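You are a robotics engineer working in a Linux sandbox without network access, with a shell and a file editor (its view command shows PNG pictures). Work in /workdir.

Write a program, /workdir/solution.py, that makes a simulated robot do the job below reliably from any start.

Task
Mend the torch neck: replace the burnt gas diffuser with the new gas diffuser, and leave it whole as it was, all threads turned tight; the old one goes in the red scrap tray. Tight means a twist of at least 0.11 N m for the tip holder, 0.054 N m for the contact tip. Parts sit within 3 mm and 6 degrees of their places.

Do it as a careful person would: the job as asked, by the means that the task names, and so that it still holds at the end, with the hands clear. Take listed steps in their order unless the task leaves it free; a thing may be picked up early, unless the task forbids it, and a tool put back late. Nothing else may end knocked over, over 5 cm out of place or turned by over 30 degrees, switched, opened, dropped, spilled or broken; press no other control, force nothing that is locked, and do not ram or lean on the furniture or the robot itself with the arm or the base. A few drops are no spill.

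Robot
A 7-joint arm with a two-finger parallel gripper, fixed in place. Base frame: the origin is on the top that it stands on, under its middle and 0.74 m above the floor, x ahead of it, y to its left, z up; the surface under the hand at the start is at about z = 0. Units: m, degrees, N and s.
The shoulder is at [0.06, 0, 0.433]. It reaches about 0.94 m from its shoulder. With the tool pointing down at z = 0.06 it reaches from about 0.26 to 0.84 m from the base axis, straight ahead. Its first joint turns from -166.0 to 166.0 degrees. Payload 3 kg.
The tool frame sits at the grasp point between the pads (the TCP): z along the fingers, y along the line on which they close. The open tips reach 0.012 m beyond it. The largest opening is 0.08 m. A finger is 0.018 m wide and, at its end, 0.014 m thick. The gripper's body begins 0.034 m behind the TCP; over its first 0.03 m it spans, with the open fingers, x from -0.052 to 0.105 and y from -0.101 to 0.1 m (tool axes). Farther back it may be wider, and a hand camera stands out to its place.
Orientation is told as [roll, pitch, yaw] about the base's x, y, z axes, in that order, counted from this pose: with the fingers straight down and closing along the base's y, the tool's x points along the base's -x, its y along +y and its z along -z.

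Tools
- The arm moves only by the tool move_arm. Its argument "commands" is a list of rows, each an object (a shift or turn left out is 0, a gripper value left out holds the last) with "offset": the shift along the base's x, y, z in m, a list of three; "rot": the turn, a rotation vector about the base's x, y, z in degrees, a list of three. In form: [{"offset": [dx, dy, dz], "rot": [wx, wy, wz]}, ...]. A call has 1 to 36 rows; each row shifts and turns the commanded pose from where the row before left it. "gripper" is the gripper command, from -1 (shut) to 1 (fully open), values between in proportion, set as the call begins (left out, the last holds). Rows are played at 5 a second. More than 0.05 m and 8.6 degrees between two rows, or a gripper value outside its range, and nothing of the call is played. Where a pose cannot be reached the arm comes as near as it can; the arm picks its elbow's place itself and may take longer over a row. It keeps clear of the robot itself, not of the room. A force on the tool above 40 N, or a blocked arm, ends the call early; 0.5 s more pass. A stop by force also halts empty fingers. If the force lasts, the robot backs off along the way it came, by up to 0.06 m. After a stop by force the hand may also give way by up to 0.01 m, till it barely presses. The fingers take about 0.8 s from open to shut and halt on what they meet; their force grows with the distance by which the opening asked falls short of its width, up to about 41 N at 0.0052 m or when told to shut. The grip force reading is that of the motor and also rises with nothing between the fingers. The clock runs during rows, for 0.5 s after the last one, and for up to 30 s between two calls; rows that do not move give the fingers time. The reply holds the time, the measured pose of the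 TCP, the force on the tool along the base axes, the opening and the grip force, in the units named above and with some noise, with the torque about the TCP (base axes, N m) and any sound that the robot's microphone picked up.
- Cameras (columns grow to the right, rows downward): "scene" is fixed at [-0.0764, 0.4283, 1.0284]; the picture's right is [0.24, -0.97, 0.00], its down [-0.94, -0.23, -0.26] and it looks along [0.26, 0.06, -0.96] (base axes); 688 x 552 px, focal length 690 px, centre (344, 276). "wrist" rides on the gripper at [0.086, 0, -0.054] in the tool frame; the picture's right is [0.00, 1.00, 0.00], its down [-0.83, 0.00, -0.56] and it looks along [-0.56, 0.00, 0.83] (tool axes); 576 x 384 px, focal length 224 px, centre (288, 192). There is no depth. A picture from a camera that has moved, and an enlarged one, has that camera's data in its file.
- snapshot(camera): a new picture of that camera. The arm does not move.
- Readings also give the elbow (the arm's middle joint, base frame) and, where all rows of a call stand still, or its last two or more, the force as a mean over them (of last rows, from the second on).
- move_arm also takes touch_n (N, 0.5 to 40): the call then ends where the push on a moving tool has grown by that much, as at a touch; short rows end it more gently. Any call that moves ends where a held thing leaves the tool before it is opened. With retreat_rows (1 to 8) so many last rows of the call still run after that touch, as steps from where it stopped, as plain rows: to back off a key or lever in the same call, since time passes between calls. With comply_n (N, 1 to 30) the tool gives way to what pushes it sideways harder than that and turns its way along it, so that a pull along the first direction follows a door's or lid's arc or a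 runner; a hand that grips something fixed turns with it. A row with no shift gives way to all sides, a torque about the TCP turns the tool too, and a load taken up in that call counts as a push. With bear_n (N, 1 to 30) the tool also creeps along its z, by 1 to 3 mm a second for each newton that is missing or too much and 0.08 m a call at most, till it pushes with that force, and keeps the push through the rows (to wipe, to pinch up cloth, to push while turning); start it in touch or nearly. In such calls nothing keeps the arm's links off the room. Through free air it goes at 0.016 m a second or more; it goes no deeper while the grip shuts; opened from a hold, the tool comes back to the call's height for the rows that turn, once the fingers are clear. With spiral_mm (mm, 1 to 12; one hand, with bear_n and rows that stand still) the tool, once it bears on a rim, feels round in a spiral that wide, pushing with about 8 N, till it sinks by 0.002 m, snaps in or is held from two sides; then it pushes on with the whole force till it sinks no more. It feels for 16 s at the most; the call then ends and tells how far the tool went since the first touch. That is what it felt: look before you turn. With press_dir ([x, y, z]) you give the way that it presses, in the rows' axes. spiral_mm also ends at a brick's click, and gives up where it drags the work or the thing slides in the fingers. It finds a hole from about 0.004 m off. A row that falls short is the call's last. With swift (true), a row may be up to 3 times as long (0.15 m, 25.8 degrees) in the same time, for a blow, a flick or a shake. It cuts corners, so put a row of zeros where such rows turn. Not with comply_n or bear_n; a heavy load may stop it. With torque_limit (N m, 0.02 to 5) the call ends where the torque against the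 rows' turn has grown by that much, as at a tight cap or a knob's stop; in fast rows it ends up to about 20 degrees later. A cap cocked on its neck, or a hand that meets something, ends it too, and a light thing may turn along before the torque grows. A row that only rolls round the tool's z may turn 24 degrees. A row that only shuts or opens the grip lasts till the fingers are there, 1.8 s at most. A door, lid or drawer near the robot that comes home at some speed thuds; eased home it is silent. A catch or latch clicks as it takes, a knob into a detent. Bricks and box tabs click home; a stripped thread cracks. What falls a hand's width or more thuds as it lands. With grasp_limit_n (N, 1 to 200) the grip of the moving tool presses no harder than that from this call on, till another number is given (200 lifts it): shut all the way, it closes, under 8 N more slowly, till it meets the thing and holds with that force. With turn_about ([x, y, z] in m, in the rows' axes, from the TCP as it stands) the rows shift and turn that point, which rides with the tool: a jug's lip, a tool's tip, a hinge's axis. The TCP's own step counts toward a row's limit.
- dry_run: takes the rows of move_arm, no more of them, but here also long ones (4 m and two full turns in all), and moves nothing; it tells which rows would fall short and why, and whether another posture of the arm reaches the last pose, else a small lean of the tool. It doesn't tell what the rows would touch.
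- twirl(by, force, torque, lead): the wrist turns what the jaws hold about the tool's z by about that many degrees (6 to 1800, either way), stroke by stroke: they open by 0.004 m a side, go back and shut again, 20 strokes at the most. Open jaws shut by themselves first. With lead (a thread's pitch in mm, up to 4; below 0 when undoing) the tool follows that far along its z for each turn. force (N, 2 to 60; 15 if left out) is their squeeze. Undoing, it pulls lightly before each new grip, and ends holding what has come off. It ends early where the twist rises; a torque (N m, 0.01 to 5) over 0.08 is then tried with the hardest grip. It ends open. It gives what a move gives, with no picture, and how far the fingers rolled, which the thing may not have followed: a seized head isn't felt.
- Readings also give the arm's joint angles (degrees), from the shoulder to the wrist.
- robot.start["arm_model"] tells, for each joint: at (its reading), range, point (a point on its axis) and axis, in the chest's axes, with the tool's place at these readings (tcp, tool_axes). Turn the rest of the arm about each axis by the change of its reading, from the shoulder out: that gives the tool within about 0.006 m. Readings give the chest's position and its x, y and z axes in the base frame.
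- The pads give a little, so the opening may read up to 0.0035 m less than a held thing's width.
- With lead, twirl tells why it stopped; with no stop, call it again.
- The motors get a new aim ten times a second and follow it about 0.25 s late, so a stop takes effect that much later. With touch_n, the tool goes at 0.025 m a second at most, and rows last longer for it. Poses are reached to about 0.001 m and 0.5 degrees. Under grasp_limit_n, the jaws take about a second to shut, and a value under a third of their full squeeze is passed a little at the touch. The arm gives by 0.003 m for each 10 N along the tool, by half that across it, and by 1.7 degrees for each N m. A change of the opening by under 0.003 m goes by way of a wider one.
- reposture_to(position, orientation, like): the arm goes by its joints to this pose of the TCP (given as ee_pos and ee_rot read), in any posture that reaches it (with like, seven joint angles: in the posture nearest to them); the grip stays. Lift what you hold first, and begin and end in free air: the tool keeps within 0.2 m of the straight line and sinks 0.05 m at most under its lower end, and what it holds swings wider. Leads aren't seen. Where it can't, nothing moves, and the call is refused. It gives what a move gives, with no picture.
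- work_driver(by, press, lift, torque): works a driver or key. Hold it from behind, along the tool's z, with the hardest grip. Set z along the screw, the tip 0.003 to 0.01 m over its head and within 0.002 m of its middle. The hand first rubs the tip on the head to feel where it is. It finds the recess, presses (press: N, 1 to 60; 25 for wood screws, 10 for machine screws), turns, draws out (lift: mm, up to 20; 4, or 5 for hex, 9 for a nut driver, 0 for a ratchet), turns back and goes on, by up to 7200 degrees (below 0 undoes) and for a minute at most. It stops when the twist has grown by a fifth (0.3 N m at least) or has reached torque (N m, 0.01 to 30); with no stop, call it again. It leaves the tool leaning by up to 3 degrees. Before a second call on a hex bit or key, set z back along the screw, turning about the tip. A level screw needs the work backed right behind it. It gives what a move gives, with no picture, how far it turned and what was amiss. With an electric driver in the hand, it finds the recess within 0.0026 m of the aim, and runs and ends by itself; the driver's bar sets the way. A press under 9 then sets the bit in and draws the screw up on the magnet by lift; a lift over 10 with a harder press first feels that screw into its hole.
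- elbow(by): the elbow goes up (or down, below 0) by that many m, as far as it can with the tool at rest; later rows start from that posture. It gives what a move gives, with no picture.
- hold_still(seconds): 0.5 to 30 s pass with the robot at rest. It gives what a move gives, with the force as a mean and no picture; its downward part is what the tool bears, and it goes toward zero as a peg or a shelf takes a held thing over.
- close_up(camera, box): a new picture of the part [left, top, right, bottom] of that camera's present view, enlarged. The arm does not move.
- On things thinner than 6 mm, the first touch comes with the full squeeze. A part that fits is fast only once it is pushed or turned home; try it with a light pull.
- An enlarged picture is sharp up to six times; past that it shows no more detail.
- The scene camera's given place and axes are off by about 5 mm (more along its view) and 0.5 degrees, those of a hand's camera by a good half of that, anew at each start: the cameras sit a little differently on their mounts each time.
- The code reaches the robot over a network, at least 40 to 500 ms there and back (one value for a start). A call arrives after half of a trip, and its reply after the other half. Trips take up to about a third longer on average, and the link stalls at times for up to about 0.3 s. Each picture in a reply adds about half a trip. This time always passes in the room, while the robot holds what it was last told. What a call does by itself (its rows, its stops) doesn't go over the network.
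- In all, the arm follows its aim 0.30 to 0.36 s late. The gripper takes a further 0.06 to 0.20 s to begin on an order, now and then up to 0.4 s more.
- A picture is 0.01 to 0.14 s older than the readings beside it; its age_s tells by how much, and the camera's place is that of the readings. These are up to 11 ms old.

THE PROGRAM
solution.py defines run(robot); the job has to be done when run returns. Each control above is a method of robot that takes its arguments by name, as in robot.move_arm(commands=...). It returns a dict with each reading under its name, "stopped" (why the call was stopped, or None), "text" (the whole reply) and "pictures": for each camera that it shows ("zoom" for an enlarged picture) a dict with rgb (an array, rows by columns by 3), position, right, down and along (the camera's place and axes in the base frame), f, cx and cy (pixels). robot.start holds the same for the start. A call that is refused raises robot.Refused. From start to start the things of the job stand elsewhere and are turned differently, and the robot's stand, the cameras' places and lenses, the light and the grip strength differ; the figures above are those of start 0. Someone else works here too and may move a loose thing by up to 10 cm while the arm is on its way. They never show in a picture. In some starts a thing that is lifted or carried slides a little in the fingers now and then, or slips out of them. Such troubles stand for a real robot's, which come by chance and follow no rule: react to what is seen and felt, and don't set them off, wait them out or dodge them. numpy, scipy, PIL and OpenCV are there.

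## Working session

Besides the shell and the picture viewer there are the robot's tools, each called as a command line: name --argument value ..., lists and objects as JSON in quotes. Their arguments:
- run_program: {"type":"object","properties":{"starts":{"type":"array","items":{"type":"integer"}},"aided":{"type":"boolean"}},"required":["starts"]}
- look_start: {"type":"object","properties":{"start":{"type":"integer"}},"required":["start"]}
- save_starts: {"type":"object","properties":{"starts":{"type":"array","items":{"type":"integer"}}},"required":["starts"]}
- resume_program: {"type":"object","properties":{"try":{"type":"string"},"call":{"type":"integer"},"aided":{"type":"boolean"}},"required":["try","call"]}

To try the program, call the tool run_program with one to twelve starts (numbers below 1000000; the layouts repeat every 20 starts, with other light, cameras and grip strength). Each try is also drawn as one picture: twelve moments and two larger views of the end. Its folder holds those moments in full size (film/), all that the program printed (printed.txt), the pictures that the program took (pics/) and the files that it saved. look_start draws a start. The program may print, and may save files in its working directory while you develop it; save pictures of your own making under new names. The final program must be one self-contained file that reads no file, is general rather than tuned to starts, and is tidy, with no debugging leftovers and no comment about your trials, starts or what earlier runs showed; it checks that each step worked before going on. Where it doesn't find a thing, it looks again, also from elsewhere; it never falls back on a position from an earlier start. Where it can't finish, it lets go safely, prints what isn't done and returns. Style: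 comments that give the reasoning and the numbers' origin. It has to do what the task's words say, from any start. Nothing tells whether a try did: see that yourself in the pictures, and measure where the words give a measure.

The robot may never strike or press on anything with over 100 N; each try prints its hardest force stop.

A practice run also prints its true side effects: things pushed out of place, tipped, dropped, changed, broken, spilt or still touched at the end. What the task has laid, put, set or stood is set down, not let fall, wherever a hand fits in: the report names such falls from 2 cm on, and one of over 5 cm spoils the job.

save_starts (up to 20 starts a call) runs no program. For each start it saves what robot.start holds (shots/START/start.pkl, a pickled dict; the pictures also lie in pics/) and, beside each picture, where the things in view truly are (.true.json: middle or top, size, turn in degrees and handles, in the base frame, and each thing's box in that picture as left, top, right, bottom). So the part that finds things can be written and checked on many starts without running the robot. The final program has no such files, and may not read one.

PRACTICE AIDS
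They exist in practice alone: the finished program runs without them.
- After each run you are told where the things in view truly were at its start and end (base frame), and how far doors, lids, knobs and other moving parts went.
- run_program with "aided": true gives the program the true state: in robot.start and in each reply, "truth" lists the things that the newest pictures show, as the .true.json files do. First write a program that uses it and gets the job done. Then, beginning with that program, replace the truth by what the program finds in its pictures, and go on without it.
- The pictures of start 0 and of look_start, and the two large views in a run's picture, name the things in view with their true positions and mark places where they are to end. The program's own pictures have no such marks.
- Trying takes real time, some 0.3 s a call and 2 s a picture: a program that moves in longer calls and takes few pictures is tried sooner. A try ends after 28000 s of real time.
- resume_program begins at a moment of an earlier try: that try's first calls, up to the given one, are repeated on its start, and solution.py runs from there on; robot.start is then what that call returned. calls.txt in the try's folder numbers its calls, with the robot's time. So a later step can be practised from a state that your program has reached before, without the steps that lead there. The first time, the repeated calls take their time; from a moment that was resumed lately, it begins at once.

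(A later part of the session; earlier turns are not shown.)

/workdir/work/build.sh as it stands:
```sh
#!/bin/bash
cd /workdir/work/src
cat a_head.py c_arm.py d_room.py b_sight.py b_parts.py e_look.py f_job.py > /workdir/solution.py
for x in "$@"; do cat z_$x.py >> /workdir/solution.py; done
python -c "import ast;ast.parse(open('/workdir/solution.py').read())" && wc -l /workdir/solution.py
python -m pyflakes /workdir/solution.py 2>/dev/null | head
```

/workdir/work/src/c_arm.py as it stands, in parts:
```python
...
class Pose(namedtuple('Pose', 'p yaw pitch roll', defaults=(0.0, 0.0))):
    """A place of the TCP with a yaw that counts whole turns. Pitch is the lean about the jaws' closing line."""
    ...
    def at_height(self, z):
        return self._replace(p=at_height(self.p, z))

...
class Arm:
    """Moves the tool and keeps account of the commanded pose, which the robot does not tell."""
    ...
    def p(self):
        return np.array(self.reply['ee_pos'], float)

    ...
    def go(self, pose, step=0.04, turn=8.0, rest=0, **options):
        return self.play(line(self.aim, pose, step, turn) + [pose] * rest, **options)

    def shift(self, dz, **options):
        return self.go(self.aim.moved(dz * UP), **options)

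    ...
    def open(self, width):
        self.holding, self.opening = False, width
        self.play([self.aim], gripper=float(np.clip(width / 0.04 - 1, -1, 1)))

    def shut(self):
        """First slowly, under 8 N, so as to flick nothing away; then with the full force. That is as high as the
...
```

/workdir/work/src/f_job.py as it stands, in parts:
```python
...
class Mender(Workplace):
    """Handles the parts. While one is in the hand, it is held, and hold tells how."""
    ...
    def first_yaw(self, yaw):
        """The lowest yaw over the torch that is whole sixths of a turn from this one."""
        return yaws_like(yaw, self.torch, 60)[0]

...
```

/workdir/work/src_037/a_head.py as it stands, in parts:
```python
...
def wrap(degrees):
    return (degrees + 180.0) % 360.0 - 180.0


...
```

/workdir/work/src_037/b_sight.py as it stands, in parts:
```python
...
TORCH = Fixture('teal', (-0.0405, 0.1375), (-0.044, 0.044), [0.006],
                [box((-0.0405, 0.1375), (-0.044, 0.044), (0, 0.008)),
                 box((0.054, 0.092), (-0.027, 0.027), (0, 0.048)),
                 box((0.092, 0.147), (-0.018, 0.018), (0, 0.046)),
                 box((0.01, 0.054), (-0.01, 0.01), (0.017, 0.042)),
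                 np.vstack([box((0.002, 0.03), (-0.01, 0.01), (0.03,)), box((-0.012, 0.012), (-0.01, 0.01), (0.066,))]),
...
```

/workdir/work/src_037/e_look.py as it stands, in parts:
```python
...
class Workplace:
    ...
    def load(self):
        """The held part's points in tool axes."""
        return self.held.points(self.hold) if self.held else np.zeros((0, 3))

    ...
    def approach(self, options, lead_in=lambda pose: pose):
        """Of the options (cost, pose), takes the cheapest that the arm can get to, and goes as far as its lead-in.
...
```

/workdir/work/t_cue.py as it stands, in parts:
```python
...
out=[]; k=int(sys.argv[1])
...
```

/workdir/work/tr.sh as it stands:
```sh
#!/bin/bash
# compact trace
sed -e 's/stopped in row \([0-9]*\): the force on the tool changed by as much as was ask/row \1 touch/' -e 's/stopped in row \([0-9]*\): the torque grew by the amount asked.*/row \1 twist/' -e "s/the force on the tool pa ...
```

run_program --starts '[27,29,31,32,33,34,35,36,37,38,39,40]' --aided true

```text
start 27: the program ran to its end; ended at 654 s after 283 calls; force stops 0; side effects: none; picture: runs/038_start27/film.png
truly, at the start (base frame, m): new gas diffuser middle [0.311, 0.308, 0.008], turned -133.0 degrees; contact tip middle [0.24, 0.5, 0.161], turned -90.0 degrees; gas nozzle middle [0.24, 0.5, 0.133], turned -90.0 degrees; red scrap tray top [0.198, 0.765, 0.004], turned -73.0 degrees
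truly, at the end (base frame, m): contact tip middle [0.24, 0.5, 0.161], turned 154.0 degrees; gas nozzle middle [0.241, 0.5, 0.133], turned -90.0 degrees; burnt gas diffuser middle [0.196, 0.765, 0.012], turned -89.0 degrees; red scrap tray top [0.198, 0.765, 0.004], turned -73.0 degrees; leaflet middle [0.459, 0.561, 0.133], turned -96.0 degrees
The torch is mended and the burnt diffuser is scrapped.

start 29: the program ran to its end; ended at 650 s after 318 calls; force stops 1, the hardest at 40 N; side effects: none; picture: runs/038_start29/film.png
truly, at the start (base frame, m): new gas diffuser middle [0.103, -0.236, 0.008], turned -95.0 degrees; gas nozzle middle [0.5, -0.24, 0.133], turned 180.0 degrees; red scrap tray top [0.755, -0.219, 0.004], turned -170.0 degrees
truly, at the end (base frame, m): contact tip middle [0.5, -0.24, 0.161], turned 138.0 degrees; gas nozzle middle [0.501, -0.24, 0.133], turned -180.0 degrees; burnt gas diffuser middle [0.757, -0.222, 0.012], turned 179.0 degrees; red scrap tray top [0.755, -0.219, 0.004], turned -170.0 degrees
The torch is mended and the burnt diffuser is scrapped.

start 31: the program ran to its end; ended at 561 s after 282 calls; force stops 0; side effects: none; picture: runs/038_start31/film.png
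truly, at the start (base frame, m): new gas diffuser middle [0.204, 0.309, 0.022], turned 162.0 degrees; contact tip middle [0.19, 0.45, 0.161], turned -90.0 degrees; gas nozzle middle [0.19, 0.45, 0.133], turned -90.0 degrees; red scrap tray top [0.17, 0.692, 0.004], turned -81.0 degrees
truly, at the end (base frame, m): contact tip middle [0.19, 0.45, 0.161], turned 146.0 degrees; gas nozzle middle [0.19, 0.451, 0.133], turned -92.0 degrees; burnt gas diffuser middle [0.171, 0.694, 0.012], turned -72.0 degrees; red scrap tray top [0.17, 0.692, 0.004], turned -81.0 degrees
The torch is mended and the burnt diffuser is scrapped.

start 32: the program ran to its end; ended at 595 s after 280 calls; force stops 0; side effects: none; picture: runs/038_start32/film.png
truly, at the start (base frame, m): new gas diffuser middle [0.316, 0.31, 0.008], turned 99.0 degrees; gas nozzle middle [0.24, 0.45, 0.133], turned -90.0 degrees; red scrap tray top [0.174, 0.666, 0.004], turned -96.0 degrees; leaflet middle [0.508, 0.494, 0.133], turned -110.0 degrees
truly, at the end (base frame, m): contact tip middle [0.24, 0.45, 0.161], turned 129.0 degrees; gas nozzle middle [0.24, 0.45, 0.133], turned -90.0 degrees; burnt gas diffuser middle [0.177, 0.668, 0.012], turned -69.0 degrees; red scrap tray top [0.174, 0.666, 0.004], turned -96.0 degrees; leaflet middle [0.508, 0.494, 0.133], turned -110.0 degrees
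The torch is mended and the burnt diffuser is scrapped.

start 33: the program ran to its end; ended at 648 s after 293 calls; force stops 0; side effects: none; picture: runs/038_start33/film.png
truly, at the start (base frame, m): new gas diffuser middle [0.321, 0.309, 0.008], turned 162.0 degrees; contact tip middle [0.55, 0.21, 0.161], turned 180.0 degrees; gas nozzle middle [0.55, 0.21, 0.133], turned 180.0 degrees; red scrap tray top [0.809, 0.308, 0.004], turned -159.0 degrees
truly, at the end (base frame, m): contact tip middle [0.55, 0.21, 0.161], turned 125.0 degrees; gas nozzle middle [0.55, 0.21, 0.133], turned -179.0 degrees; burnt gas diffuser middle [0.787, 0.304, 0.012], turned -179.0 degrees; red scrap tray top [0.809, 0.308, 0.004], turned -159.0 degrees
The torch is mended and the burnt diffuser is scrapped.

start 34: the program ran to its end; ended at 704 s after 329 calls; force stops 0; side effects: none; picture: runs/038_start34/film.png
truly, at the start (base frame, m): new gas diffuser middle [0.287, 0.358, 0.008], turned -121.0 degrees; contact tip middle [0.19, 0.55, 0.161], turned -90.0 degrees; gas nozzle middle [0.19, 0.55, 0.133], turned -90.0 degrees; red scrap tray top [0.196, 0.803, 0.004], turned -69.0 degrees
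truly, at the end (base frame, m): contact tip middle [0.19, 0.55, 0.161], turned 149.0 degrees; gas nozzle middle [0.19, 0.55, 0.133], turned 5.0 degrees; burnt gas diffuser middle [0.21, 0.778, 0.012], turned -69.0 degrees; red scrap tray top [0.197, 0.802, 0.004], turned -69.0 degrees; leaflet middle [0.44, 0.578, 0.133], turned -85.0 degrees
Trying again: it slipped out of the fingers.
Trying again: it slipped out of the fingers.
The torch is mended and the burnt diffuser is scrapped.

start 35: the program ran to its end; ended at 618 s after 285 calls; force stops 0; side effects: none; picture: runs/038_start35/film.png
truly, at the start (base frame, m): new gas diffuser middle [0.27, 0.17, 0.008], turned -29.0 degrees; contact tip middle [0.19, 0.55, 0.161], turned -90.0 degrees; gas nozzle middle [0.19, 0.55, 0.133], turned -90.0 degrees; red scrap tray top [0.152, 0.786, 0.004], turned -113.0 degrees
truly, at the end (base frame, m): contact tip middle [0.19, 0.55, 0.161], turned 146.0 degrees; gas nozzle middle [0.19, 0.55, 0.133], turned -91.0 degrees; burnt gas diffuser middle [0.141, 0.761, 0.012], turned -69.0 degrees; red scrap tray top [0.152, 0.786, 0.004], turned -113.0 degrees
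The torch is mended and the burnt diffuser is scrapped.

start 36: the program ran to its end; ended at 557 s after 281 calls; force stops 0; side effects: none; picture: runs/038_start36/film.png
truly, at the start (base frame, m): new gas diffuser middle [0.397, 0.058, 0.008], turned 103.0 degrees; contact tip middle [0.523, 0.255, 0.161], turned -135.0 degrees; gas nozzle middle [0.523, 0.255, 0.133], turned -135.0 degrees; red scrap tray top [0.663, 0.466, 0.004], turned -158.0 degrees
truly, at the end (base frame, m): contact tip middle [0.523, 0.255, 0.161], turned 156.0 degrees; gas nozzle middle [0.524, 0.255, 0.133], turned -137.0 degrees; burnt gas diffuser middle [0.663, 0.464, 0.012], turned -115.0 degrees; red scrap tray top [0.663, 0.466, 0.004], turned -158.0 degrees
The torch is mended and the burnt diffuser is scrapped.

start 37: the program ran to its end; ended at 579 s after 283 calls; force stops 1, the hardest at 40 N; side effects: none; picture: runs/038_start37/film.png
truly, at the start (base frame, m): new gas diffuser middle [0.26, 0.272, 0.022], turned -49.0 degrees; contact tip middle [0.24, 0.4, 0.161], turned -90.0 degrees; gas nozzle middle [0.24, 0.4, 0.133], turned -90.0 degrees; red scrap tray top [0.286, 0.679, 0.004], turned -51.0 degrees
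truly, at the end (base frame, m): contact tip middle [0.24, 0.4, 0.161], turned 150.0 degrees; gas nozzle middle [0.24, 0.4, 0.133], turned -90.0 degrees; burnt gas diffuser middle [0.287, 0.679, 0.012], turned -88.0 degrees; red scrap tray top [0.286, 0.679, 0.004], turned -51.0 degrees
The torch is mended and the burnt diffuser is scrapped.

start 38: the program ran to its end; ended at 619 s after 320 calls; force stops 0; side effects: none; picture: runs/038_start38/film.png
truly, at the start (base frame, m): new gas diffuser middle [0.41, 0.231, 0.022], turned 0.0 degrees; contact tip middle [0.55, 0.21, 0.161], turned 180.0 degrees; gas nozzle middle [0.55, 0.21, 0.133], turned 180.0 degrees; red scrap tray top [0.815, 0.226, 0.004], turned 143.0 degrees; leaflet middle [0.548, -0.053, 0.133], turned -163.0 degrees
truly, at the end (base frame, m): contact tip middle [0.55, 0.21, 0.161], turned -107.0 degrees; gas nozzle middle [0.55, 0.211, 0.133], turned -175.0 degrees; burnt gas diffuser middle [0.812, 0.216, 0.012], turned 140.0 degrees; red scrap tray top [0.815, 0.226, 0.004], turned 143.0 degrees; leaflet middle [0.548, -0.053, 0.133], turned -163.0 degrees
Trying again: the nozzle has slid in the fingers.
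The torch is mended and the burnt diffuser is scrapped.

start 39: the program ran to its end; ended at 661 s after 312 calls; force stops 0; side effects: none; picture: runs/038_start39/film.png
truly, at the start (base frame, m): new gas diffuser middle [0.41, 0.17, 0.008], turned 40.0 degrees; contact tip middle [0.453, 0.325, 0.161], turned -135.0 degrees; gas nozzle middle [0.453, 0.325, 0.133], turned -135.0 degrees; red scrap tray top [0.608, 0.54, 0.004], turned -127.0 degrees; leaflet middle [0.59, 0.079, 0.133], turned -146.0 degrees
truly, at the end (base frame, m): contact tip middle [0.453, 0.325, 0.161], turned 107.0 degrees; gas nozzle middle [0.452, 0.326, 0.133], turned -130.0 degrees; burnt gas diffuser middle [0.607, 0.54, 0.012], turned -135.0 degrees; red scrap tray top [0.609, 0.54, 0.004], turned -127.0 degrees
Trying again: the new diffuser is not where it was.
The torch is mended and the burnt diffuser is scrapped.

start 40: the program ran to its end; ended at 585 s after 278 calls; force stops 0; side effects: none; picture: runs/038_start40/film.png
truly, at the start (base frame, m): new gas diffuser middle [0.211, 0.432, 0.022], turned -36.0 degrees; contact tip middle [0.19, 0.55, 0.161], turned -90.0 degrees; gas nozzle middle [0.19, 0.55, 0.133], turned -90.0 degrees; red scrap tray top [0.075, 0.715, 0.004], turned -106.0 degrees
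truly, at the end (base frame, m): contact tip middle [0.19, 0.55, 0.161], turned 128.0 degrees; gas nozzle middle [0.191, 0.551, 0.133], turned -93.0 degrees; burnt gas diffuser middle [0.076, 0.717, 0.012], turned -130.0 degrees; red scrap tray top [0.075, 0.715, 0.004], turned -106.0 degrees
The torch is mended and the burnt diffuser is scrapped.
```

```bash
cd /workdir; grep -h -A2 "take_from_torch:spatter" runs/038*/trace.txt | grep grip | awk '{print $4}' | tr -d ']' | sort | tr '\n' ' '; echo; for s in 34 38; do echo == $s;  work/tr.sh runs/038_start$s | grep -B5 -A12 TROUBLE | cut -c1-200; done; for d in runs/038_start*; do echo $d $(work/tr.sh $d | grep torque_limit | sed -E 's/.*torque_limit.: ([0-9.]+)\}.*Tz ([-0-9.]+) .*row ([0-9]+).*/\1:\2@\3/'); done
```

```text
0.1299 0.1301 0.1302 0.1304 0.1304 0.1305 0.1306 0.1307 0.1308 0.131 0.1311 0.1312 
== 34
     grip [0.1895, 0.5497, 0.1539] [0.1, 0.0, -149.9]
    ! 45 {} 91.0 [0.1895, 0.5497, 0.1661] [0.0, 0.0, -149.9] F [-0.2, -1.1, -1.5] Tz 0.0 w 0.0267  pop []
[46 t=94.5 pic18] park:nozzle
   SLID nozzle [-60.5 -40.3  79. ] tilt 90 w 0.0 99.1
    ! 48 {} 99.1 [0.0298, 0.5482, 0.1145] [0.3, -0.2, -149.9] F [-0.8, -0.4, 0.4] Tz 0.04 w 0.0 stopped in row 13: the held thing left the tool; the commanded pose is thud []
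   TROUBLE in park it slipped out of the fingers []
[52 t=106.6 pic18] search:nozzle
     seen nozzle True [0.0061 0.5436 0.0133] [-0.9984  0.0557  0.    ] err [ 0.7 -5.7 -0.7] S22 L40 S15 L32 S13 L69 tw35 b174 ([-0.043, 0.552, 0.014], 90)
[58 t=109.8 pic22] take_from_bench:nozzle
     seen nozzle True [0.004  0.5487 0.0133] [-0.999   0.0458  0.    ] err [-1.4 -1.1 -0.7] S12 L60 tw42 b135 ([-0.043, 0.552, 0.014], 90)
     grip [-0.0634, 0.5529, 0.0161] [-0.2, 39.9, 177.1]
[69 t=147.4 pic24] park:nozzle
     hold 0.61 slide 3.5 swing 4
    ! 73 {'touch_n': 3} 159.7 [0.0305, 0.5529, 0.0697] [0.0, -49.9, -122.7] F [-1.2, 1.6, 0.6] Tz -0.01 w 0.0259 row 24 touch  []
     seen nozzle True [0.0279 0.5482 0.    ]  err [-1.1 -1.8 -0.5] S52 tw10 b96 L19 
[77 t=162.8 pic27] take_from_torch:tip holder
     elbow [72.0, 54.3, 17.1, 83.6, 9.3, 88.3, -153.6]
[85 t=185.0 pic27] unscrew:tip holder
--
     grip [0.0284, 0.5497, 0.0697] [-0.1, 0.1, 159.9]
     inhand nozzle [-1.6  2.7 43.8] tilt 6 w 0.017 630.6
[294 t=630.6 pic53] thread_on:nozzle
   SLID nozzle [-1.   7.1 44. ] tilt 0 w 0.0002 631.8
    ! 296 {} 631.8 [0.028, 0.5492, 0.1144] [-0.2, 0.0, 159.9] F [0.4, 0.5, -0.3] Tz -0.02 w 0.0002 stopped in row 1: the held thing left the tool; the commanded pose is   []
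   TROUBLE in thread_on it slipped out of the fingers []
[300 t=639.3 pic53] search:nozzle
     seen nozzle True [0.0243 0.541  0.    ]  err [-0.7 -2.  -0.5] S90 tw52 b243 L21 
[304 t=642.4 pic55] take_from_bench:nozzle
     seen nozzle True [0.0246 0.5427 0.    ]  err [-0.4 -0.3 -0.5] S76 tw29 b78 L38 
     grip [0.0239, 0.5431, 0.0694] [-0.2, -0.1, 169.4]
[315 t=669.0 pic57] thread_on:nozzle
     hold 0.68 slide 0.7 swing 0
    ! 320 {'touch_n': 6} 689.5 [0.1888, 0.5495, 0.1584] [0.0, -0.1, -160.4] F [0.5, -0.1, -3.1] Tz 0.02 w 0.0261 row 34 touch  []
    ! 321 {'touch_n': 16} 693.6 [0.1892, 0.55, 0.1533] [0.1, -0.1, -160.5] F [0.4, -1.2, 1.0] Tz -0.07 w 0.0261 row 16 touch snap []
[323 t=696.9 pic58] search:nozzle
     seen nozzle True [0.1894 0.5494 0.0842]  err [-0.6 -0.6 -0.3] 0.76 
     seen nozzle True [0.1894 0.5494 0.0842]  err [-0.6 -0.6 -0.3]  
== 38
     grip [0.5489, 0.2082, 0.155] [-0.4, -0.1, 0.3]
    ! 77 {} 129.7 [0.5491, 0.2094, 0.1665] [-0.4, 0.0, 0.3] F [0.0, -0.9, -0.6] Tz 0.05 w 0.0266  pop []
   SLID nozzle [-1.2  0.8 25.4] tilt 1 w 0.0228 133.0
[78 t=133.0 pic48] park:nozzle
     hold 0.69 slide 27.3 swing 1
   TROUBLE in check_hold the nozzle has slid in the fingers []
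   TROUBLE in park the nozzle has slid in the fingers []
   SLID nozzle [-0.3  1.  -1.5] tilt 1 w 0.0228 139.3
[83 t=139.3 pic49] park:nozzle
     hold 0.69 slide -0.3 swing -0
    ! 87 {'touch_n': 3} 148.5 [0.5484, 0.3674, 0.0974] [-0.1, 0.3, 0.4] F [0.1, 0.6, -2.1] Tz 0.02 w 0.0228 row 27 touch  []
     seen nozzle True [0.5472 0.3678 0.    ]  err [-0.8 -0.2 -0.5] S69 tw26 b84 L35 
[91 t=151.1 pic52] take_from_torch:tip holder
[97 t=164.4 pic52] unscrew:tip holder
[136 t=244.9 pic52] park:tip holder
     elbow [-11.7, 22.7, 33.3, 130.5, -23.4, 32.2, -170.4]
     hold 0.69 slide -0.1 swing 2
    ! 141 {'touch_n': 3} 257.0 [0.3915, 0.3877, 0.0287] [-0.2, -0.1, -150.2] F [-1.0, 0.6, 1.4] Tz 0.0 w 0.0149 row 25 touch  []
     seen tip holder True [0.3901 0.3866 0.    ]  err [-0.9 -1.4  0. ] S74 tw27 b121 L27 
runs/038_start27 0.06:-0.09@31 0.13:-0.04@7 0.18:-0.11@5 0.11:-0.05@2
runs/038_start29 0.06:-0.1@31 0.13:-0.13@6 0.18:-0.19@4 0.11:-0.07@3
runs/038_start31 0.06:-0.09@31 0.13:-0.09@7 0.18:-0.12@4 0.11:-0.08@2
runs/038_start32 0.06:-0.03@3 0.13:-0.07@5 0.18:-0.14@7 0.11:-0.12@3
runs/038_start33 0.06:-0.04@23 0.13:-0.14@7 0.18:-0.15@4 0.11:-0.07@3
runs/038_start34 0.06:-0.08@31 0.13:-0.07@7 0.18:-0.09@6 0.11:-0.08@3
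runs/038_start35 0.06:-0.1@31 0.13:-0.08@6 0.18:-0.15@4 0.11:-0.08@3
runs/038_start36 0.06:-0.04@31 0.13:-0.09@6 0.18:-0.14@4 0.11:-0.13@3
runs/038_start37 0.06:-0.05@31 0.13:-0.05@5 0.18:-0.13@7 0.11:-0.09@2
runs/038_start38 0.06:-0.06@30 0.13:-0.1@6 0.18:-0.16@4 0.11:-0.08@3
runs/038_start39 0.06:-0.05@31 0.13:-0.12@6 0.18:-0.15@4 0.11:-0.12@3
runs/038_start40 0.06:-0.03@31 0.13:-0.11@5 0.18:-0.16@5 0.11:-0.12@3
```

View /workdir/runs/038_start34/film.png

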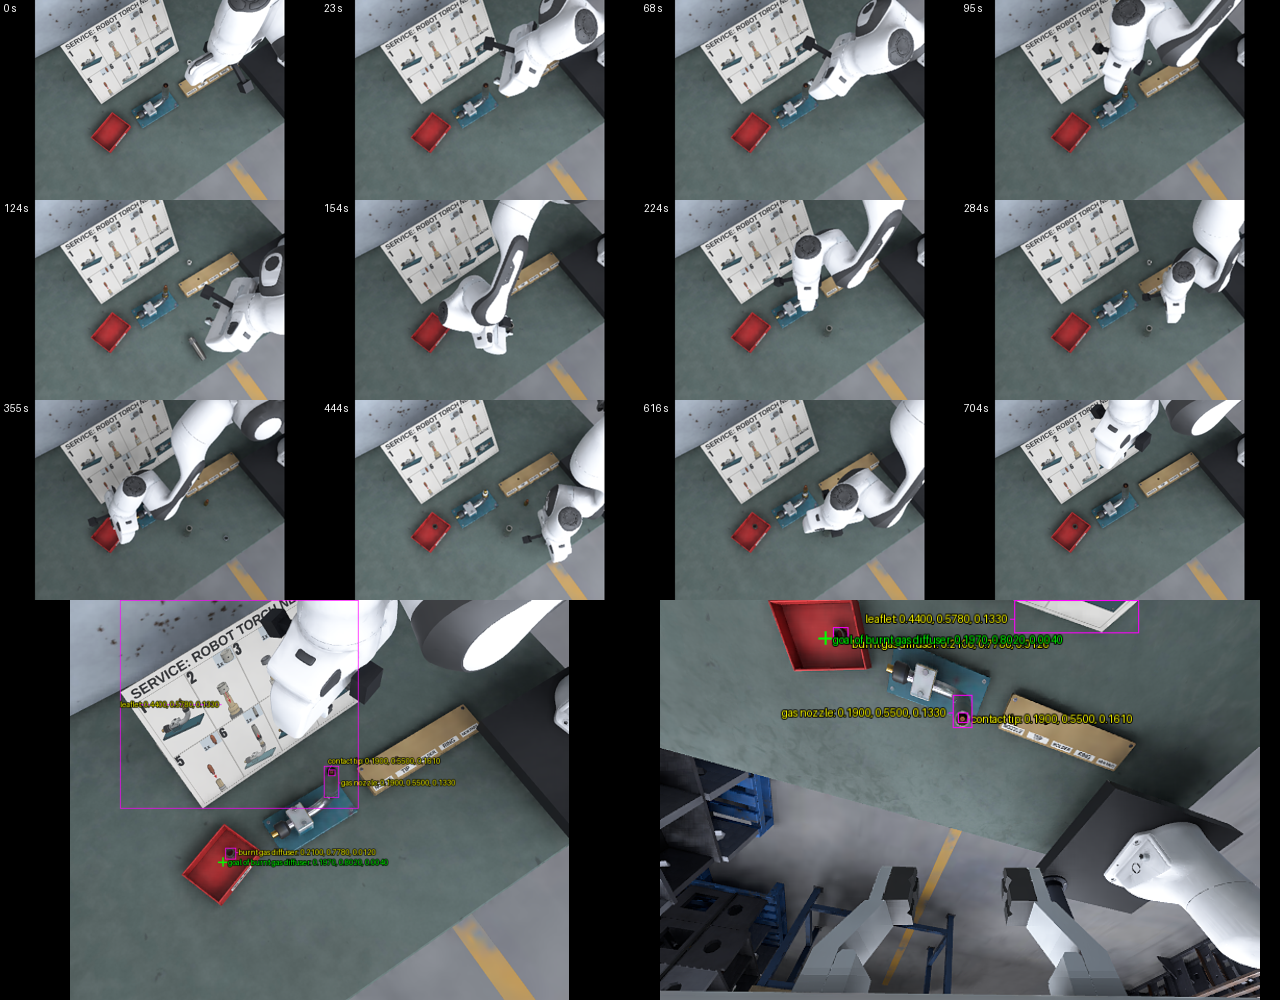

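```bash
cd /workdir; for s in 34 27 37; do work/tr.sh runs/038_start$s | grep -A6 "torque_limit': 0.18" | cut -c1-170; done; cat work/src/z_probe.py; sed -n 270,290p runs/038_start34/calls.txt
```

```text
    ! 268 {'torque_limit': 0.18} 587.6 [0.1904, 0.5498, 0.1518] [0.0, 0.0, 126.4] F [-0.4, 0.5, -0.3] Tz -0.09 w 0.0158 row 6 twist
[270 t=590.9 pic49] search:tip holder
     seen tip holder True [0.1894 0.5494 0.1256]  err [-0.6 -0.6  0.6] 0.77 
     seen tip holder True [0.1894 0.5494 0.1256]  err [-0.6 -0.6  0.6]  
[274 t=593.2 pic51] tighten_tip
    ! 281 {'torque_limit': 0.11} 606.3 [0.1895, 0.5503, 0.1679] [-0.1, 0.1, 159.8] F [0.4, 0.4, 0.8] Tz -0.08 w 0.0106 row 3 twist
[283 t=609.4 pic51] take_from_bench:nozzle
    ! 243 {'torque_limit': 0.18} 568.9 [0.2392, 0.501, 0.151] [0.1, 0.0, 131.0] F [0.5, 0.5, -0.2] Tz -0.11 w 0.0163 row 5 twist
[245 t=572.9 pic43] search:tip holder
     seen tip holder True [0.2395 0.5005 0.1264]  err [-0.5  0.5  1.4] 0.77 
     seen tip holder True [0.2395 0.5005 0.1264]  err [-0.5  0.5  1.4]  
[249 t=575.5 pic45] tighten_tip
    ! 256 {'torque_limit': 0.11} 589.4 [0.2399, 0.4999, 0.1678] [0.1, 0.1, 153.9] F [0.3, -0.8, -1.0] Tz -0.05 w 0.011 row 2 twist
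[258 t=593.4 pic45] take_from_bench:nozzle
    ! 243 {'torque_limit': 0.18} 505.2 [0.2397, 0.4009, 0.1529] [-0.1, 0.1, 120.2] F [0.3, 0.3, 0.0] Tz -0.13 w 0.0149 row 7 twist
[245 t=508.5 pic41] search:tip holder
     seen tip holder True [0.2394 0.3993 0.1262]  err [-0.6 -0.7  1.2] 0.73 
     seen tip holder True [0.2394 0.3993 0.1262]  err [-0.6 -0.7  1.2]  
[249 t=510.6 pic43] tighten_tip
    ! 256 {'torque_limit': 0.11} 522.3 [0.2391, 0.4004, 0.1656] [-0.1, 0.1, 148.3] F [-0.5, -0.3, -0.7] Tz -0.09 w 0.0112 row 2 twist
[258 t=525.2 pic43] take_from_bench:nozzle


def run(robot):
    arm=Arm(robot)
    def show(t): r=arm.reply; print(t,r['time_s'],r['ee_pos'],r['ee_rot'],np.round(r['joint angles']),r['elbow'],r['stopped'])
    def up():
        arm.reply=robot.elbow(by=0.3); show('   elbow'); print('      ',arm.reply['text'].split('\n')[0][:200] if 'time_s' not in arm.reply['text'].split('\n')[0] else '', [k for k in arm.reply if k not in robot.start])
    def go(p,yaw,pitch=0):
        try: arm.go(Pose(np.array(p),yaw,pitch),rest=1)
        except Trouble as e: print('trouble',e)
        show('go')
    go([.45,-.15,.44],0); up()
    go([.5,-.2,.25],100); up()
    print(arm.reply['text'])
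    go([.5,-.2,.25],160); up()
    go([.5,-.1,.25],-100); up()
    go([.42,0.05,.07],0); up()
    go([.42,0.05,.07],150); up()
    go([.42,0.05,.12],150,-40); 
    go([.42,0.05,.12],60,-40); up()
    go([.42,0.05,.12],0,-40); up()
    go([.34,0.0,.35],0,34); up()
    go([.34,0.0,.35],150,34);
    go([.55,0.0,.15],150,0);
    go([.34,0.0,.35],0,34);
    go([.55,0.0,.15],150,0);
    go([.34,0.0,.35],150,34); up(); up()
270 590.9 s move_arm
271 591.1 s dry_run
272 593.2 s move_arm
273 593.4 s snapshot
274 593.8 s close_up
275 595.3 s move_arm
276 595.6 s dry_run
277 598.5 s move_arm
278 601.4 s move_arm
279 603.4 s move_arm
280 605.1 s move_arm
281 606.3 s move_arm
282 607.6 s move_arm
283 609.4 s move_arm
284 612.2 s move_arm
285 612.5 s dry_run
286 615.3 s move_arm
287 615.5 s snapshot
288 616.0 s close_up
289 619.0 s move_arm
290 620.1 s move_arm
```

```bash
cd /workdir; cat > work/src/z_probe.py <<'E'


def run(robot):
    arm=Arm(robot); top=arm.aim
    yaw={(.19,.55):126.4,(.24,.5):131.0,(.24,.4):120.2}[tuple(np.round(arm.p[:2],2))]
    def sweep(name,n,step):
        base=robot.hold_still(seconds=3)['ft_torque'][2]; y0=arm.reply['ee_rot'][2]; out=[]
        for i in range(n):
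            arm.go(arm.aim._replace(yaw=arm.aim.yaw+step))
            r=robot.hold_still(seconds=2); out.append(f"{r['ee_rot'][2]-y0:.1f}:{r['ft_torque'][2]-base:.3f}")
        print(name,'base',base,' '.join(out))
    arm.open(.03); arm.go(top.at_height(.167),step=.005,rest=1); arm.shut(); print('w',arm.width)
    sweep('tip undo',8,.6)
    arm.open(.03); arm.go(Pose(at_height(top.p,.151),top.yaw+wrap(yaw-top.yaw)),step=.005,rest=1); arm.shut(); print('w',arm.width)
    sweep('holder undo',12,.6)
    arm.open(.03)
E
work/build.sh probe
```

```text
1735 /workdir/solution.py
```

resume_program --try "038_start34" --call 283

```text
start 34: the program crashed; ended at 577 s after 0 calls; force stops 3, the hardest at 58 N; side effects: none; picture: runs/039_start34/film.png
truly, at the start (base frame, m): new gas diffuser middle [0.287, 0.358, 0.008], turned -121.0 degrees; contact tip middle [0.19, 0.55, 0.161], turned -90.0 degrees; gas nozzle middle [0.19, 0.55, 0.133], turned -90.0 degrees; red scrap tray top [0.196, 0.803, 0.004], turned -69.0 degrees
truly, at the end (base frame, m): new gas diffuser middle [0.287, 0.358, 0.008], turned -121.0 degrees; spatter ring middle [-0.07, 0.43, 0.021], turned -90.0 degrees; tip holder middle [0.088, 0.409, 0.013], turned 141.0 degrees; contact tip middle [0.088, 0.409, 0.036], turned 141.0 degrees; gas nozzle middle [0.03, 0.443, 0.014], turned 177.0 degrees; burnt gas diffuser middle [-0.07, 0.43, 0.008], turned -90.0 degrees; red scrap tray top [0.196, 0.803, 0.004], turned -69.0 degrees; leaflet middle [0.44, 0.578, 0.133], turned -85.0 degrees
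Traceback (most recent call last):
  File "solution.py", line 1724, in run
    yaw={(.19,.55):126.4,(.24,.5):131.0,(.24,.4):120.2}[tuple(np.round(arm.p[:2],2))]
        ~~~~~~~~~~~~~~~~~~~~~~~~~~~~~~~~~~~~~~~~~~~~~~~^^^^^^^^^^^^^^^^^^^^^^^^^^^^^^
KeyError: (np.float64(0.22), np.float64(0.33))
```

```bash
cd /workdir; cat > work/src/z_probe.py <<'E'


_screw=Mender.screw
def screw_(self,*a,**k):
    r=_screw(self,*a,**k); self.last_yaw=self.arm.aim.yaw; return r
Mender.screw=screw_
def measure(self):
    arm=self.arm; robot=self.robot; top=arm.aim
    def sweep(name,n,step):
        base=robot.hold_still(seconds=3)['ft_torque'][2]; y0=arm.reply['ee_rot'][2]; out=[]
        for i in range(n):
            arm.go(arm.aim._replace(yaw=arm.aim.yaw+step))
            r=robot.hold_still(seconds=2); out.append(f"{r['ee_rot'][2]-y0:.1f}:{r['ft_torque'][2]-base:.3f}")
        print(name,'base',base,' '.join(out))
    arm.open(.03); arm.go(top.at_height(.167),step=.005,rest=1); arm.shut(); print('w',arm.width)
    sweep('tip undo',8,.6)
    arm.open(.03); arm.go(Pose(at_height(self.torch,.151),self.last_yaw),step=.005,rest=1); arm.shut(); print('w',arm.width)
    sweep('holder undo',14,.6)
    arm.open(.03); arm.shift(.05)
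    return True
_steps=Mender.steps
Mender.steps=lambda self:_steps(self)[:-1]+[('measure',partial(measure,self))]
E
work/build.sh probe
```

```text
1741 /workdir/solution.py
```

run_program --starts '[27,37,32,40]' --aided true

```text
start 27: the program ran to its end; ended at 690 s after 321 calls; force stops 1, the hardest at 40 N; side effects: none; picture: runs/040_start27/film.png
truly, at the start (base frame, m): new gas diffuser middle [0.311, 0.308, 0.008], turned -133.0 degrees; contact tip middle [0.24, 0.5, 0.161], turned -90.0 degrees; gas nozzle middle [0.24, 0.5, 0.133], turned -90.0 degrees; red scrap tray top [0.198, 0.765, 0.004], turned -73.0 degrees
truly, at the end (base frame, m): new gas diffuser middle [0.24, 0.5, 0.108], turned -130.0 degrees; spatter ring middle [0.24, 0.5, 0.121], turned -85.0 degrees; tip holder middle [0.24, 0.5, 0.138], turned 164.0 degrees; contact tip middle [0.24, 0.5, 0.161], turned 167.0 degrees; gas nozzle middle [0.079, 0.5, 0.049], turned -90.0 degrees; burnt gas diffuser middle [0.197, 0.768, 0.012], turned -90.0 degrees; red scrap tray top [0.198, 0.765, 0.004], turned -73.0 degrees; leaflet middle [0.459, 0.561, 0.133], turned -96.0 degrees
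w 0.0111
tip undo base -0.03 0.4:0.010 1.2:0.020 1.6:0.000 2.3:0.020 2.7:0.000 3.5:0.030 4.0:0.050 4.6:0.020
w 0.0159
holder undo base 0.01 0.5:-0.050 1.0:-0.030 1.5:-0.010 2.2:-0.030 2.7:-0.020 3.4:-0.020 4.1:-0.020 4.6:-0.050 5.3:0.000 5.8:-0.040 6.3:0.000 7.0:-0.040 7.5:-0.050 8.3:-0.030
The torch is mended and the burnt diffuser is scrapped.

start 37: the program ran to its end; ended at 836 s after 410 calls; force stops 0; side effects: none; picture: runs/040_start37/film.png
truly, at the start (base frame, m): new gas diffuser middle [0.26, 0.272, 0.022], turned -49.0 degrees; contact tip middle [0.24, 0.4, 0.161], turned -90.0 degrees; gas nozzle middle [0.24, 0.4, 0.133], turned -90.0 degrees; red scrap tray top [0.286, 0.679, 0.004], turned -51.0 degrees
truly, at the end (base frame, m): new gas diffuser middle [0.24, 0.4, 0.108], turned -46.0 degrees; spatter ring middle [0.24, 0.399, 0.121], turned -86.0 degrees; tip holder middle [0.24, 0.4, 0.138], turned 134.0 degrees; contact tip middle [0.24, 0.4, 0.161], turned 137.0 degrees; gas nozzle middle [0.078, 0.4, 0.049], turned -90.0 degrees; burnt gas diffuser middle [0.287, 0.68, 0.012], turned -90.0 degrees; red scrap tray top [0.286, 0.679, 0.004], turned -51.0 degrees
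Trying again: stopped in row 1: the held thing left the tool; the commanded pose is now the measured one.
w 0.0113
tip undo base 0.02 0.4:-0.040 1.2:-0.050 1.7:-0.020 2.2:-0.070 2.9:-0.060 3.4:-0.030 4.1:-0.050 4.6:-0.020
w 0.0162
holder undo base 0.01 0.5:-0.030 0.9:-0.030 1.9:-0.040 2.3:-0.040 2.8:-0.020 3.5:-0.050 4.2:-0.020 4.7:-0.020 5.1:0.010 5.9:-0.020 6.3:-0.040 7.2:-0.040 7.6:-0.020 8.1:-0.060
The torch is mended and the burnt diffuser is scrapped.

start 32: the program ran to its end; ended at 636 s after 316 calls; force stops 0; side effects: none; picture: runs/040_start32/film.png
truly, at the start (base frame, m): new gas diffuser middle [0.316, 0.31, 0.008], turned 99.0 degrees; gas nozzle middle [0.24, 0.45, 0.133], turned -90.0 degrees; red scrap tray top [0.174, 0.666, 0.004], turned -96.0 degrees; leaflet middle [0.508, 0.494, 0.133], turned -110.0 degrees
truly, at the end (base frame, m): new gas diffuser middle [0.24, 0.45, 0.108], turned 102.0 degrees; spatter ring middle [0.24, 0.45, 0.121], turned -86.0 degrees; tip holder middle [0.24, 0.45, 0.138], turned 143.0 degrees; contact tip middle [0.24, 0.45, 0.161], turned 144.0 degrees; gas nozzle middle [0.082, 0.45, 0.049], turned -90.0 degrees; burnt gas diffuser middle [0.176, 0.668, 0.012], turned -69.0 degrees; red scrap tray top [0.174, 0.666, 0.004], turned -96.0 degrees; leaflet middle [0.508, 0.494, 0.133], turned -110.0 degrees
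w 0.0109
tip undo base -0.01 0.5:0.000 1.2:0.010 1.9:0.010 2.4:-0.040 3.1:-0.060 3.6:0.000 4.1:-0.030 4.9:0.000
w 0.0165
holder undo base 0.02 0.5:-0.050 1.0:-0.020 1.8:-0.060 2.3:-0.040 2.8:0.000 3.6:-0.020 4.1:0.000 4.6:-0.010 5.4:-0.030 5.9:-0.050 6.4:-0.040 7.0:0.000 7.7:-0.040 8.2:-0.020
The torch is mended and the burnt diffuser is scrapped.

start 40: the program ran to its end; ended at 613 s after 309 calls; force stops 0; side effects: none; picture: runs/040_start40/film.png
truly, at the start (base frame, m): new gas diffuser middle [0.211, 0.432, 0.022], turned -36.0 degrees; contact tip middle [0.19, 0.55, 0.161], turned -90.0 degrees; gas nozzle middle [0.19, 0.55, 0.133], turned -90.0 degrees; red scrap tray top [0.075, 0.715, 0.004], turned -106.0 degrees
truly, at the end (base frame, m): new gas diffuser middle [0.19, 0.55, 0.108], turned -33.0 degrees; spatter ring middle [0.19, 0.55, 0.121], turned -84.0 degrees; tip holder middle [0.19, 0.55, 0.138], turned 135.0 degrees; contact tip middle [0.19, 0.55, 0.161], turned 137.0 degrees; gas nozzle middle [0.029, 0.552, 0.049], turned -90.0 degrees; burnt gas diffuser middle [0.077, 0.717, 0.012], turned -128.0 degrees; red scrap tray top [0.075, 0.715, 0.004], turned -106.0 degrees
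w 0.0111
tip undo base -0.01 0.7:-0.020 1.2:-0.020 1.8:-0.010 2.5:-0.020 3.2:-0.030 3.6:0.020 4.3:-0.010 4.8:-0.020
w 0.0161
holder undo base 0.04 0.1:-0.040 1.2:-0.030 1.9:-0.040 2.4:-0.040 2.9:-0.060 3.5:-0.040 4.1:-0.050 4.6:-0.060 5.1:-0.030 5.7:-0.030 6.3:-0.050 7.1:-0.110 7.6:-0.060 8.2:-0.060
The torch is mended and the burnt diffuser is scrapped.
```

```bash
cd /workdir; cat > work/src/z_probe.py <<'E'


_screw=Mender.screw
def screw_(self,*a,**k):
    r=_screw(self,*a,**k); self.last_yaw=self.arm.aim.yaw; return r
Mender.screw=screw_
def measure(self,fresh):
    arm=self.arm; robot=self.robot
    def read(n=6):
        R=[robot.hold_still(seconds=.5) for _ in range(n)]
        return R[-1]['ee_rot'][2],np.mean([r['ft_torque'][2] for r in R])
    def sweep(name,n,step):
        y0,t0=read(); out=[f'{t0-base:.3f}']
        for i in range(n):
            arm.go(arm.aim._replace(yaw=arm.aim.yaw+step))
            y,t=read(); out.append(f"{wrap(y-y0):.1f}:{t-base:.3f}")
        print('fresh' if fresh else 'mended',name,' '.join(out))
    yaw=self.first_yaw(self.places[TORCH][2]+30)+120 if fresh else self.last_yaw
    arm.open(.03)
    self.approach([(0,Pose(at_height(self.torch,.22),yaw))])
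    base=read(20)[1]; print('base',base)
    arm.go(Pose(at_height(self.torch,.151),yaw),step=.005,rest=1); arm.shut(); print('w',arm.width)
    sweep('holder on',7,-.7)
    arm.open(.03); arm.go(arm.aim.at_height(.167),step=.005,rest=1); arm.shut(); print('w',arm.width)
    sweep('tip on',6,-.7)
    sweep('tip off',8,1.0)
    arm.open(.03); arm.go(Pose(at_height(self.torch,.151),yaw-4),step=.005,rest=1); arm.shut(); print('w',arm.width)
    sweep('holder off',8,1.5)
    arm.open(.03); arm.shift(.05)
    return True
_steps=Mender.steps
def steps_(self):
    fresh=self.arm.p[1]>.33
    return _steps(self)[:3 if fresh else -1]+[('measure',partial(measure,self,fresh))]
Mender.steps=steps_
E
work/build.sh probe
```

```text
1754 /workdir/solution.py
```

run_program --starts '[27,37,32,40,36]' --aided true

```text
start 27: the program ran to its end; ended at 487 s after 315 calls; force stops 0; side effects: none; picture: runs/041_start27/film.png
truly, at the start (base frame, m): new gas diffuser middle [0.311, 0.308, 0.008], turned -133.0 degrees; contact tip middle [0.24, 0.5, 0.161], turned -90.0 degrees; gas nozzle middle [0.24, 0.5, 0.133], turned -90.0 degrees; red scrap tray top [0.198, 0.765, 0.004], turned -73.0 degrees
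truly, at the end (base frame, m): new gas diffuser middle [0.311, 0.308, 0.008], turned -133.0 degrees; spatter ring middle [0.24, 0.5, 0.121], turned -90.0 degrees; tip holder middle [0.24, 0.5, 0.138], turned -81.0 degrees; contact tip middle [0.24, 0.5, 0.161], turned -76.0 degrees; gas nozzle middle [0.078, 0.5, 0.049], turned -90.0 degrees; burnt gas diffuser middle [0.24, 0.5, 0.108], turned -90.0 degrees; red scrap tray top [0.198, 0.765, 0.004], turned -73.0 degrees; leaflet middle [0.459, 0.561, 0.133], turned -96.0 degrees
base -0.0015000000000000002
w 0.0163
fresh holder on 0.010 -0.7:0.055 -1.3:0.040 -2.3:0.025 -2.7:0.057 -3.4:0.048 -4.3:0.033 -4.8:0.023
w 0.011
fresh tip on 0.011 -1.0:0.032 -1.4:0.033 -2.1:0.015 -2.8:0.033 -3.8:0.045 -4.3:0.028
fresh tip off 0.010 0.9:-0.014 1.8:-0.023 2.8:-0.012 3.8:-0.033 4.7:-0.034 5.7:-0.030 6.7:-0.018 7.8:-0.020
w 0.0149
fresh holder off -0.018 1.0:-0.007 2.4:-0.027 4.2:-0.022 5.8:-0.017 7.4:-0.012 8.8:-0.020 10.3:-0.030 11.9:-0.009
The torch is mended and the burnt diffuser is scrapped.

start 37: the program ran to its end; ended at 425 s after 319 calls; force stops 0; side effects: none; picture: runs/041_start37/film.png
truly, at the start (base frame, m): new gas diffuser middle [0.26, 0.272, 0.022], turned -49.0 degrees; contact tip middle [0.24, 0.4, 0.161], turned -90.0 degrees; gas nozzle middle [0.24, 0.4, 0.133], turned -90.0 degrees; red scrap tray top [0.286, 0.679, 0.004], turned -51.0 degrees
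truly, at the end (base frame, m): new gas diffuser middle [0.26, 0.272, 0.022], turned -49.0 degrees; spatter ring middle [0.24, 0.4, 0.121], turned -90.0 degrees; tip holder middle [0.24, 0.4, 0.138], turned -81.0 degrees; contact tip middle [0.24, 0.4, 0.161], turned -76.0 degrees; gas nozzle middle [0.4, 0.4, 0.049], turned -90.0 degrees; burnt gas diffuser middle [0.24, 0.4, 0.108], turned -90.0 degrees; red scrap tray top [0.286, 0.679, 0.004], turned -51.0 degrees
base 0.001
w 0.016
fresh holder on 0.002 -0.7:0.029 -1.6:0.019 -2.1:0.037 -2.7:0.051 -3.7:0.042 -4.1:-0.004 -5.1:0.044
w 0.0112
fresh tip on -0.011 -0.7:0.037 -1.3:0.029 -2.2:0.014 -2.9:0.036 -3.5:0.017 -4.1:0.022
fresh tip off -0.004 0.8:-0.024 1.8:-0.041 2.8:-0.023 3.9:-0.029 4.9:-0.021 5.9:-0.026 7.0:-0.018 8.0:-0.008
w 0.0163
fresh holder off 0.002 1.1:-0.021 2.6:-0.018 4.1:-0.019 5.6:-0.018 7.2:-0.016 8.7:0.004 10.2:-0.001 11.7:-0.001
The torch is mended and the burnt diffuser is scrapped.

start 32: the program ran to its end; ended at 846 s after 521 calls; force stops 0; side effects: none; picture: runs/041_start32/film.png
truly, at the start (base frame, m): new gas diffuser middle [0.316, 0.31, 0.008], turned 99.0 degrees; gas nozzle middle [0.24, 0.45, 0.133], turned -90.0 degrees; red scrap tray top [0.174, 0.666, 0.004], turned -96.0 degrees; leaflet middle [0.508, 0.494, 0.133], turned -110.0 degrees
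truly, at the end (base frame, m): new gas diffuser middle [0.24, 0.45, 0.108], turned 100.0 degrees; spatter ring middle [0.24, 0.45, 0.121], turned -88.0 degrees; tip holder middle [0.24, 0.45, 0.138], turned 89.0 degrees; contact tip middle [0.24, 0.45, 0.161], turned 94.0 degrees; gas nozzle middle [0.079, 0.449, 0.049], turned -90.0 degrees; burnt gas diffuser middle [0.176, 0.668, 0.012], turned -70.0 degrees; red scrap tray top [0.174, 0.666, 0.004], turned -96.0 degrees; leaflet middle [0.508, 0.494, 0.133], turned -110.0 degrees
base 0.004999999999999999
w 0.0158
mended holder on 0.045 -0.4:0.043 -1.3:0.043 -1.9:0.050 -2.9:0.042 -3.4:0.062 -4.1:0.050 -4.8:0.028
w 0.0113
mended tip on 0.003 -0.5:0.023 -1.6:0.037 -2.1:0.038 -2.6:0.027 -3.7:0.028 -4.3:0.030
mended tip off -0.003 0.9:-0.020 2.0:-0.022 2.9:-0.027 3.8:-0.038 4.9:-0.030 5.8:-0.038 6.8:-0.055 8.0:-0.027
w 0.0161
mended holder off -0.015 1.4:-0.018 2.9:-0.027 4.5:-0.015 6.1:0.003 7.6:-0.007 9.0:-0.017 10.4:-0.035 11.9:-0.022
The torch is mended and the burnt diffuser is scrapped.

start 40: the program ran to its end; ended at 420 s after 315 calls; force stops 0; side effects: none; picture: runs/041_start40/film.png
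truly, at the start (base frame, m): new gas diffuser middle [0.211, 0.432, 0.022], turned -36.0 degrees; contact tip middle [0.19, 0.55, 0.161], turned -90.0 degrees; gas nozzle middle [0.19, 0.55, 0.133], turned -90.0 degrees; red scrap tray top [0.075, 0.715, 0.004], turned -106.0 degrees
truly, at the end (base frame, m): new gas diffuser middle [0.211, 0.432, 0.022], turned -36.0 degrees; spatter ring middle [0.19, 0.55, 0.121], turned -90.0 degrees; tip holder middle [0.19, 0.55, 0.138], turned -78.0 degrees; contact tip middle [0.19, 0.55, 0.161], turned -75.0 degrees; gas nozzle middle [0.029, 0.55, 0.049], turned -90.0 degrees; burnt gas diffuser middle [0.19, 0.55, 0.108], turned -90.0 degrees; red scrap tray top [0.075, 0.715, 0.004], turned -106.0 degrees
base -0.0035000000000000005
w 0.0162
fresh holder on -0.020 -0.9:0.039 -1.7:0.038 -2.1:0.040 -3.0:0.039 -3.8:0.044 -4.1:0.038 -5.0:0.027
w 0.0112
fresh tip on -0.028 -0.9:0.019 -1.6:0.025 -2.2:0.009 -3.2:-0.003 -3.8:-0.017 -4.2:-0.008
fresh tip off -0.037 0.5:-0.025 1.5:-0.030 2.6:-0.028 3.6:-0.020 4.7:-0.043 5.7:-0.026 6.8:-0.003 7.8:-0.025
w 0.0163
fresh holder off 0.018 1.7:-0.028 2.8:-0.021 4.3:-0.023 6.0:-0.017 7.6:-0.013 8.8:-0.006 10.4:-0.015 12.1:0.010
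The torch is mended and the burnt diffuser is scrapped.

start 36: the program ran to its end; ended at 798 s after 526 calls; force stops 1, the hardest at 40 N; side effects: none; picture: runs/041_start36/film.png
truly, at the start (base frame, m): new gas diffuser middle [0.397, 0.058, 0.008], turned 103.0 degrees; contact tip middle [0.523, 0.255, 0.161], turned -135.0 degrees; gas nozzle middle [0.523, 0.255, 0.133], turned -135.0 degrees; red scrap tray top [0.663, 0.466, 0.004], turned -158.0 degrees
truly, at the end (base frame, m): new gas diffuser middle [0.523, 0.254, 0.108], turned 102.0 degrees; spatter ring middle [0.523, 0.255, 0.121], turned -154.0 degrees; tip holder middle [0.523, 0.255, 0.138], turned 133.0 degrees; contact tip middle [0.523, 0.255, 0.161], turned 137.0 degrees; gas nozzle middle [0.424, 0.374, 0.049], turned -135.0 degrees; burnt gas diffuser middle [0.665, 0.465, 0.012], turned -115.0 degrees; red scrap tray top [0.663, 0.466, 0.004], turned -158.0 degrees
base 0.0004999999999999995
w 0.016
mended holder on 0.006 -0.9:0.021 -1.6:0.028 -2.1:0.016 -3.0:0.023 -3.4:0.038 -4.3:0.024 -4.8:0.034
w 0.0107
mended tip on -0.007 -0.4:0.048 -1.4:0.021 -1.8:0.051 -2.7:0.043 -3.2:0.043 -4.1:0.065
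mended tip off 0.028 0.8:-0.002 1.9:-0.025 2.9:-0.024 3.9:-0.027 4.9:-0.021 6.0:-0.017 7.0:-0.005 8.2:-0.012
w 0.0161
mended holder off 0.006 1.6:-0.000 3.0:-0.014 4.5:-0.009 6.2:-0.017 7.2:-0.006 8.8:-0.005 10.4:-0.014 11.9:0.003
The torch is mended and the burnt diffuser is scrapped.
```

```bash
cd /workdir; python - <<'E'
import json,glob
for d in sorted(glob.glob('runs/038_start*')):
    L=json.load(open(d+'/log.json')); out=[]
    on=False
    for e in L:
        T={t['name']:t for t in e['truth']}
        if e['tag'].startswith('look_at_torch:tip holder'): on=True
        if on or not out:
            g=lambda n:(T.get(n) or {}).get('turn',(T.get(n) or {}).get('yaw'))
            s=f"{e['tag'][:16]} {g('tip holder')}/{g('contact tip')}"
            if not out or s!=out[-1]: out.append(s)
    print(d[-2:],' | '.join(out))
print(T['contact tip'])
E
```

```text
27 find_torch None/-90.0 | look_at_torch:ti 155.0/155.0 | look_closely:noz 153.0/154.0 | check_hold:nozzl 153.0/154.0 | look_at_torch:no 153.0/154.0
29 find_torch None/None | look_at_torch:ti 138.0/138.0 | look_closely:noz 138.0/138.0 | check_hold:nozzl 138.0/138.0 | look_at_torch:no 138.0/138.0
31 find_torch None/-90.0 | look_at_torch:ti 147.0/147.0 | look_closely:noz 145.0/146.0 | check_hold:nozzl 145.0/146.0 | look_at_torch:no 145.0/146.0
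32 find_torch None/None | look_at_torch:ti 129.0/129.0 | look_closely:noz 128.0/129.0 | check_hold:nozzl 128.0/129.0 | look_at_torch:no 128.0/129.0
33 find_torch None/180.0 | look_at_torch:ti 126.0/126.0 | look_closely:noz 124.0/125.0 | check_hold:nozzl 124.0/125.0 | look_at_torch:no 124.0/125.0
34 find_torch None/-90.0 | look_at_torch:ti 151.0/151.0 | look_closely:noz 148.0/149.0 | search:nozzle 148.0/149.0 | look_closely:noz 148.0/149.0 | check_hold:nozzl 148.0/149.0 | look_at_torch:no 148.0/149.0
35 find_torch None/-90.0 | look_at_torch:ti 147.0/147.0 | look_closely:noz 144.0/146.0 | check_hold:nozzl 144.0/146.0 | look_at_torch:no 144.0/146.0
36 find_torch None/-135.0 | look_at_torch:ti 154.0/154.0 | look_closely:noz 154.0/156.0 | check_hold:nozzl 154.0/156.0 | look_at_torch:no 154.0/156.0
37 find_torch None/-90.0 | look_at_torch:ti 150.0/150.0 | look_closely:noz 148.0/150.0 | check_hold:nozzl 148.0/150.0 | look_at_torch:no 148.0/150.0
38 find_torch None/180.0 | look_at_torch:ti -105.0/-105.0 | look_closely:noz -108.0/-107.0 | check_hold:nozzl -108.0/-107.0 | look_at_torch:no -108.0/-107.0
39 find_torch None/-135.0 | look_at_torch:ti 106.0/106.0 | look_closely:noz 106.0/107.0 | check_hold:nozzl 106.0/107.0 | look_at_torch:no 106.0/107.0 | check_hold:nozzl 106.0/107.0 | look_at_torch:no 106.0/107.0
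40 find_torch None/-90.0 | look_at_torch:ti 129.0/129.0 | look_closely:noz 128.0/128.0 | check_hold:nozzl 128.0/128.0 | look_at_torch:no 128.0/128.0
{'name': 'contact tip', 'centre': [0.19, 0.55, 0.161], 'size': [0.012, 0.012, 0.037], 'yaw': 128.0, 'tilt': 0, 'foot_top_z': [0.142, 0.179]}
```

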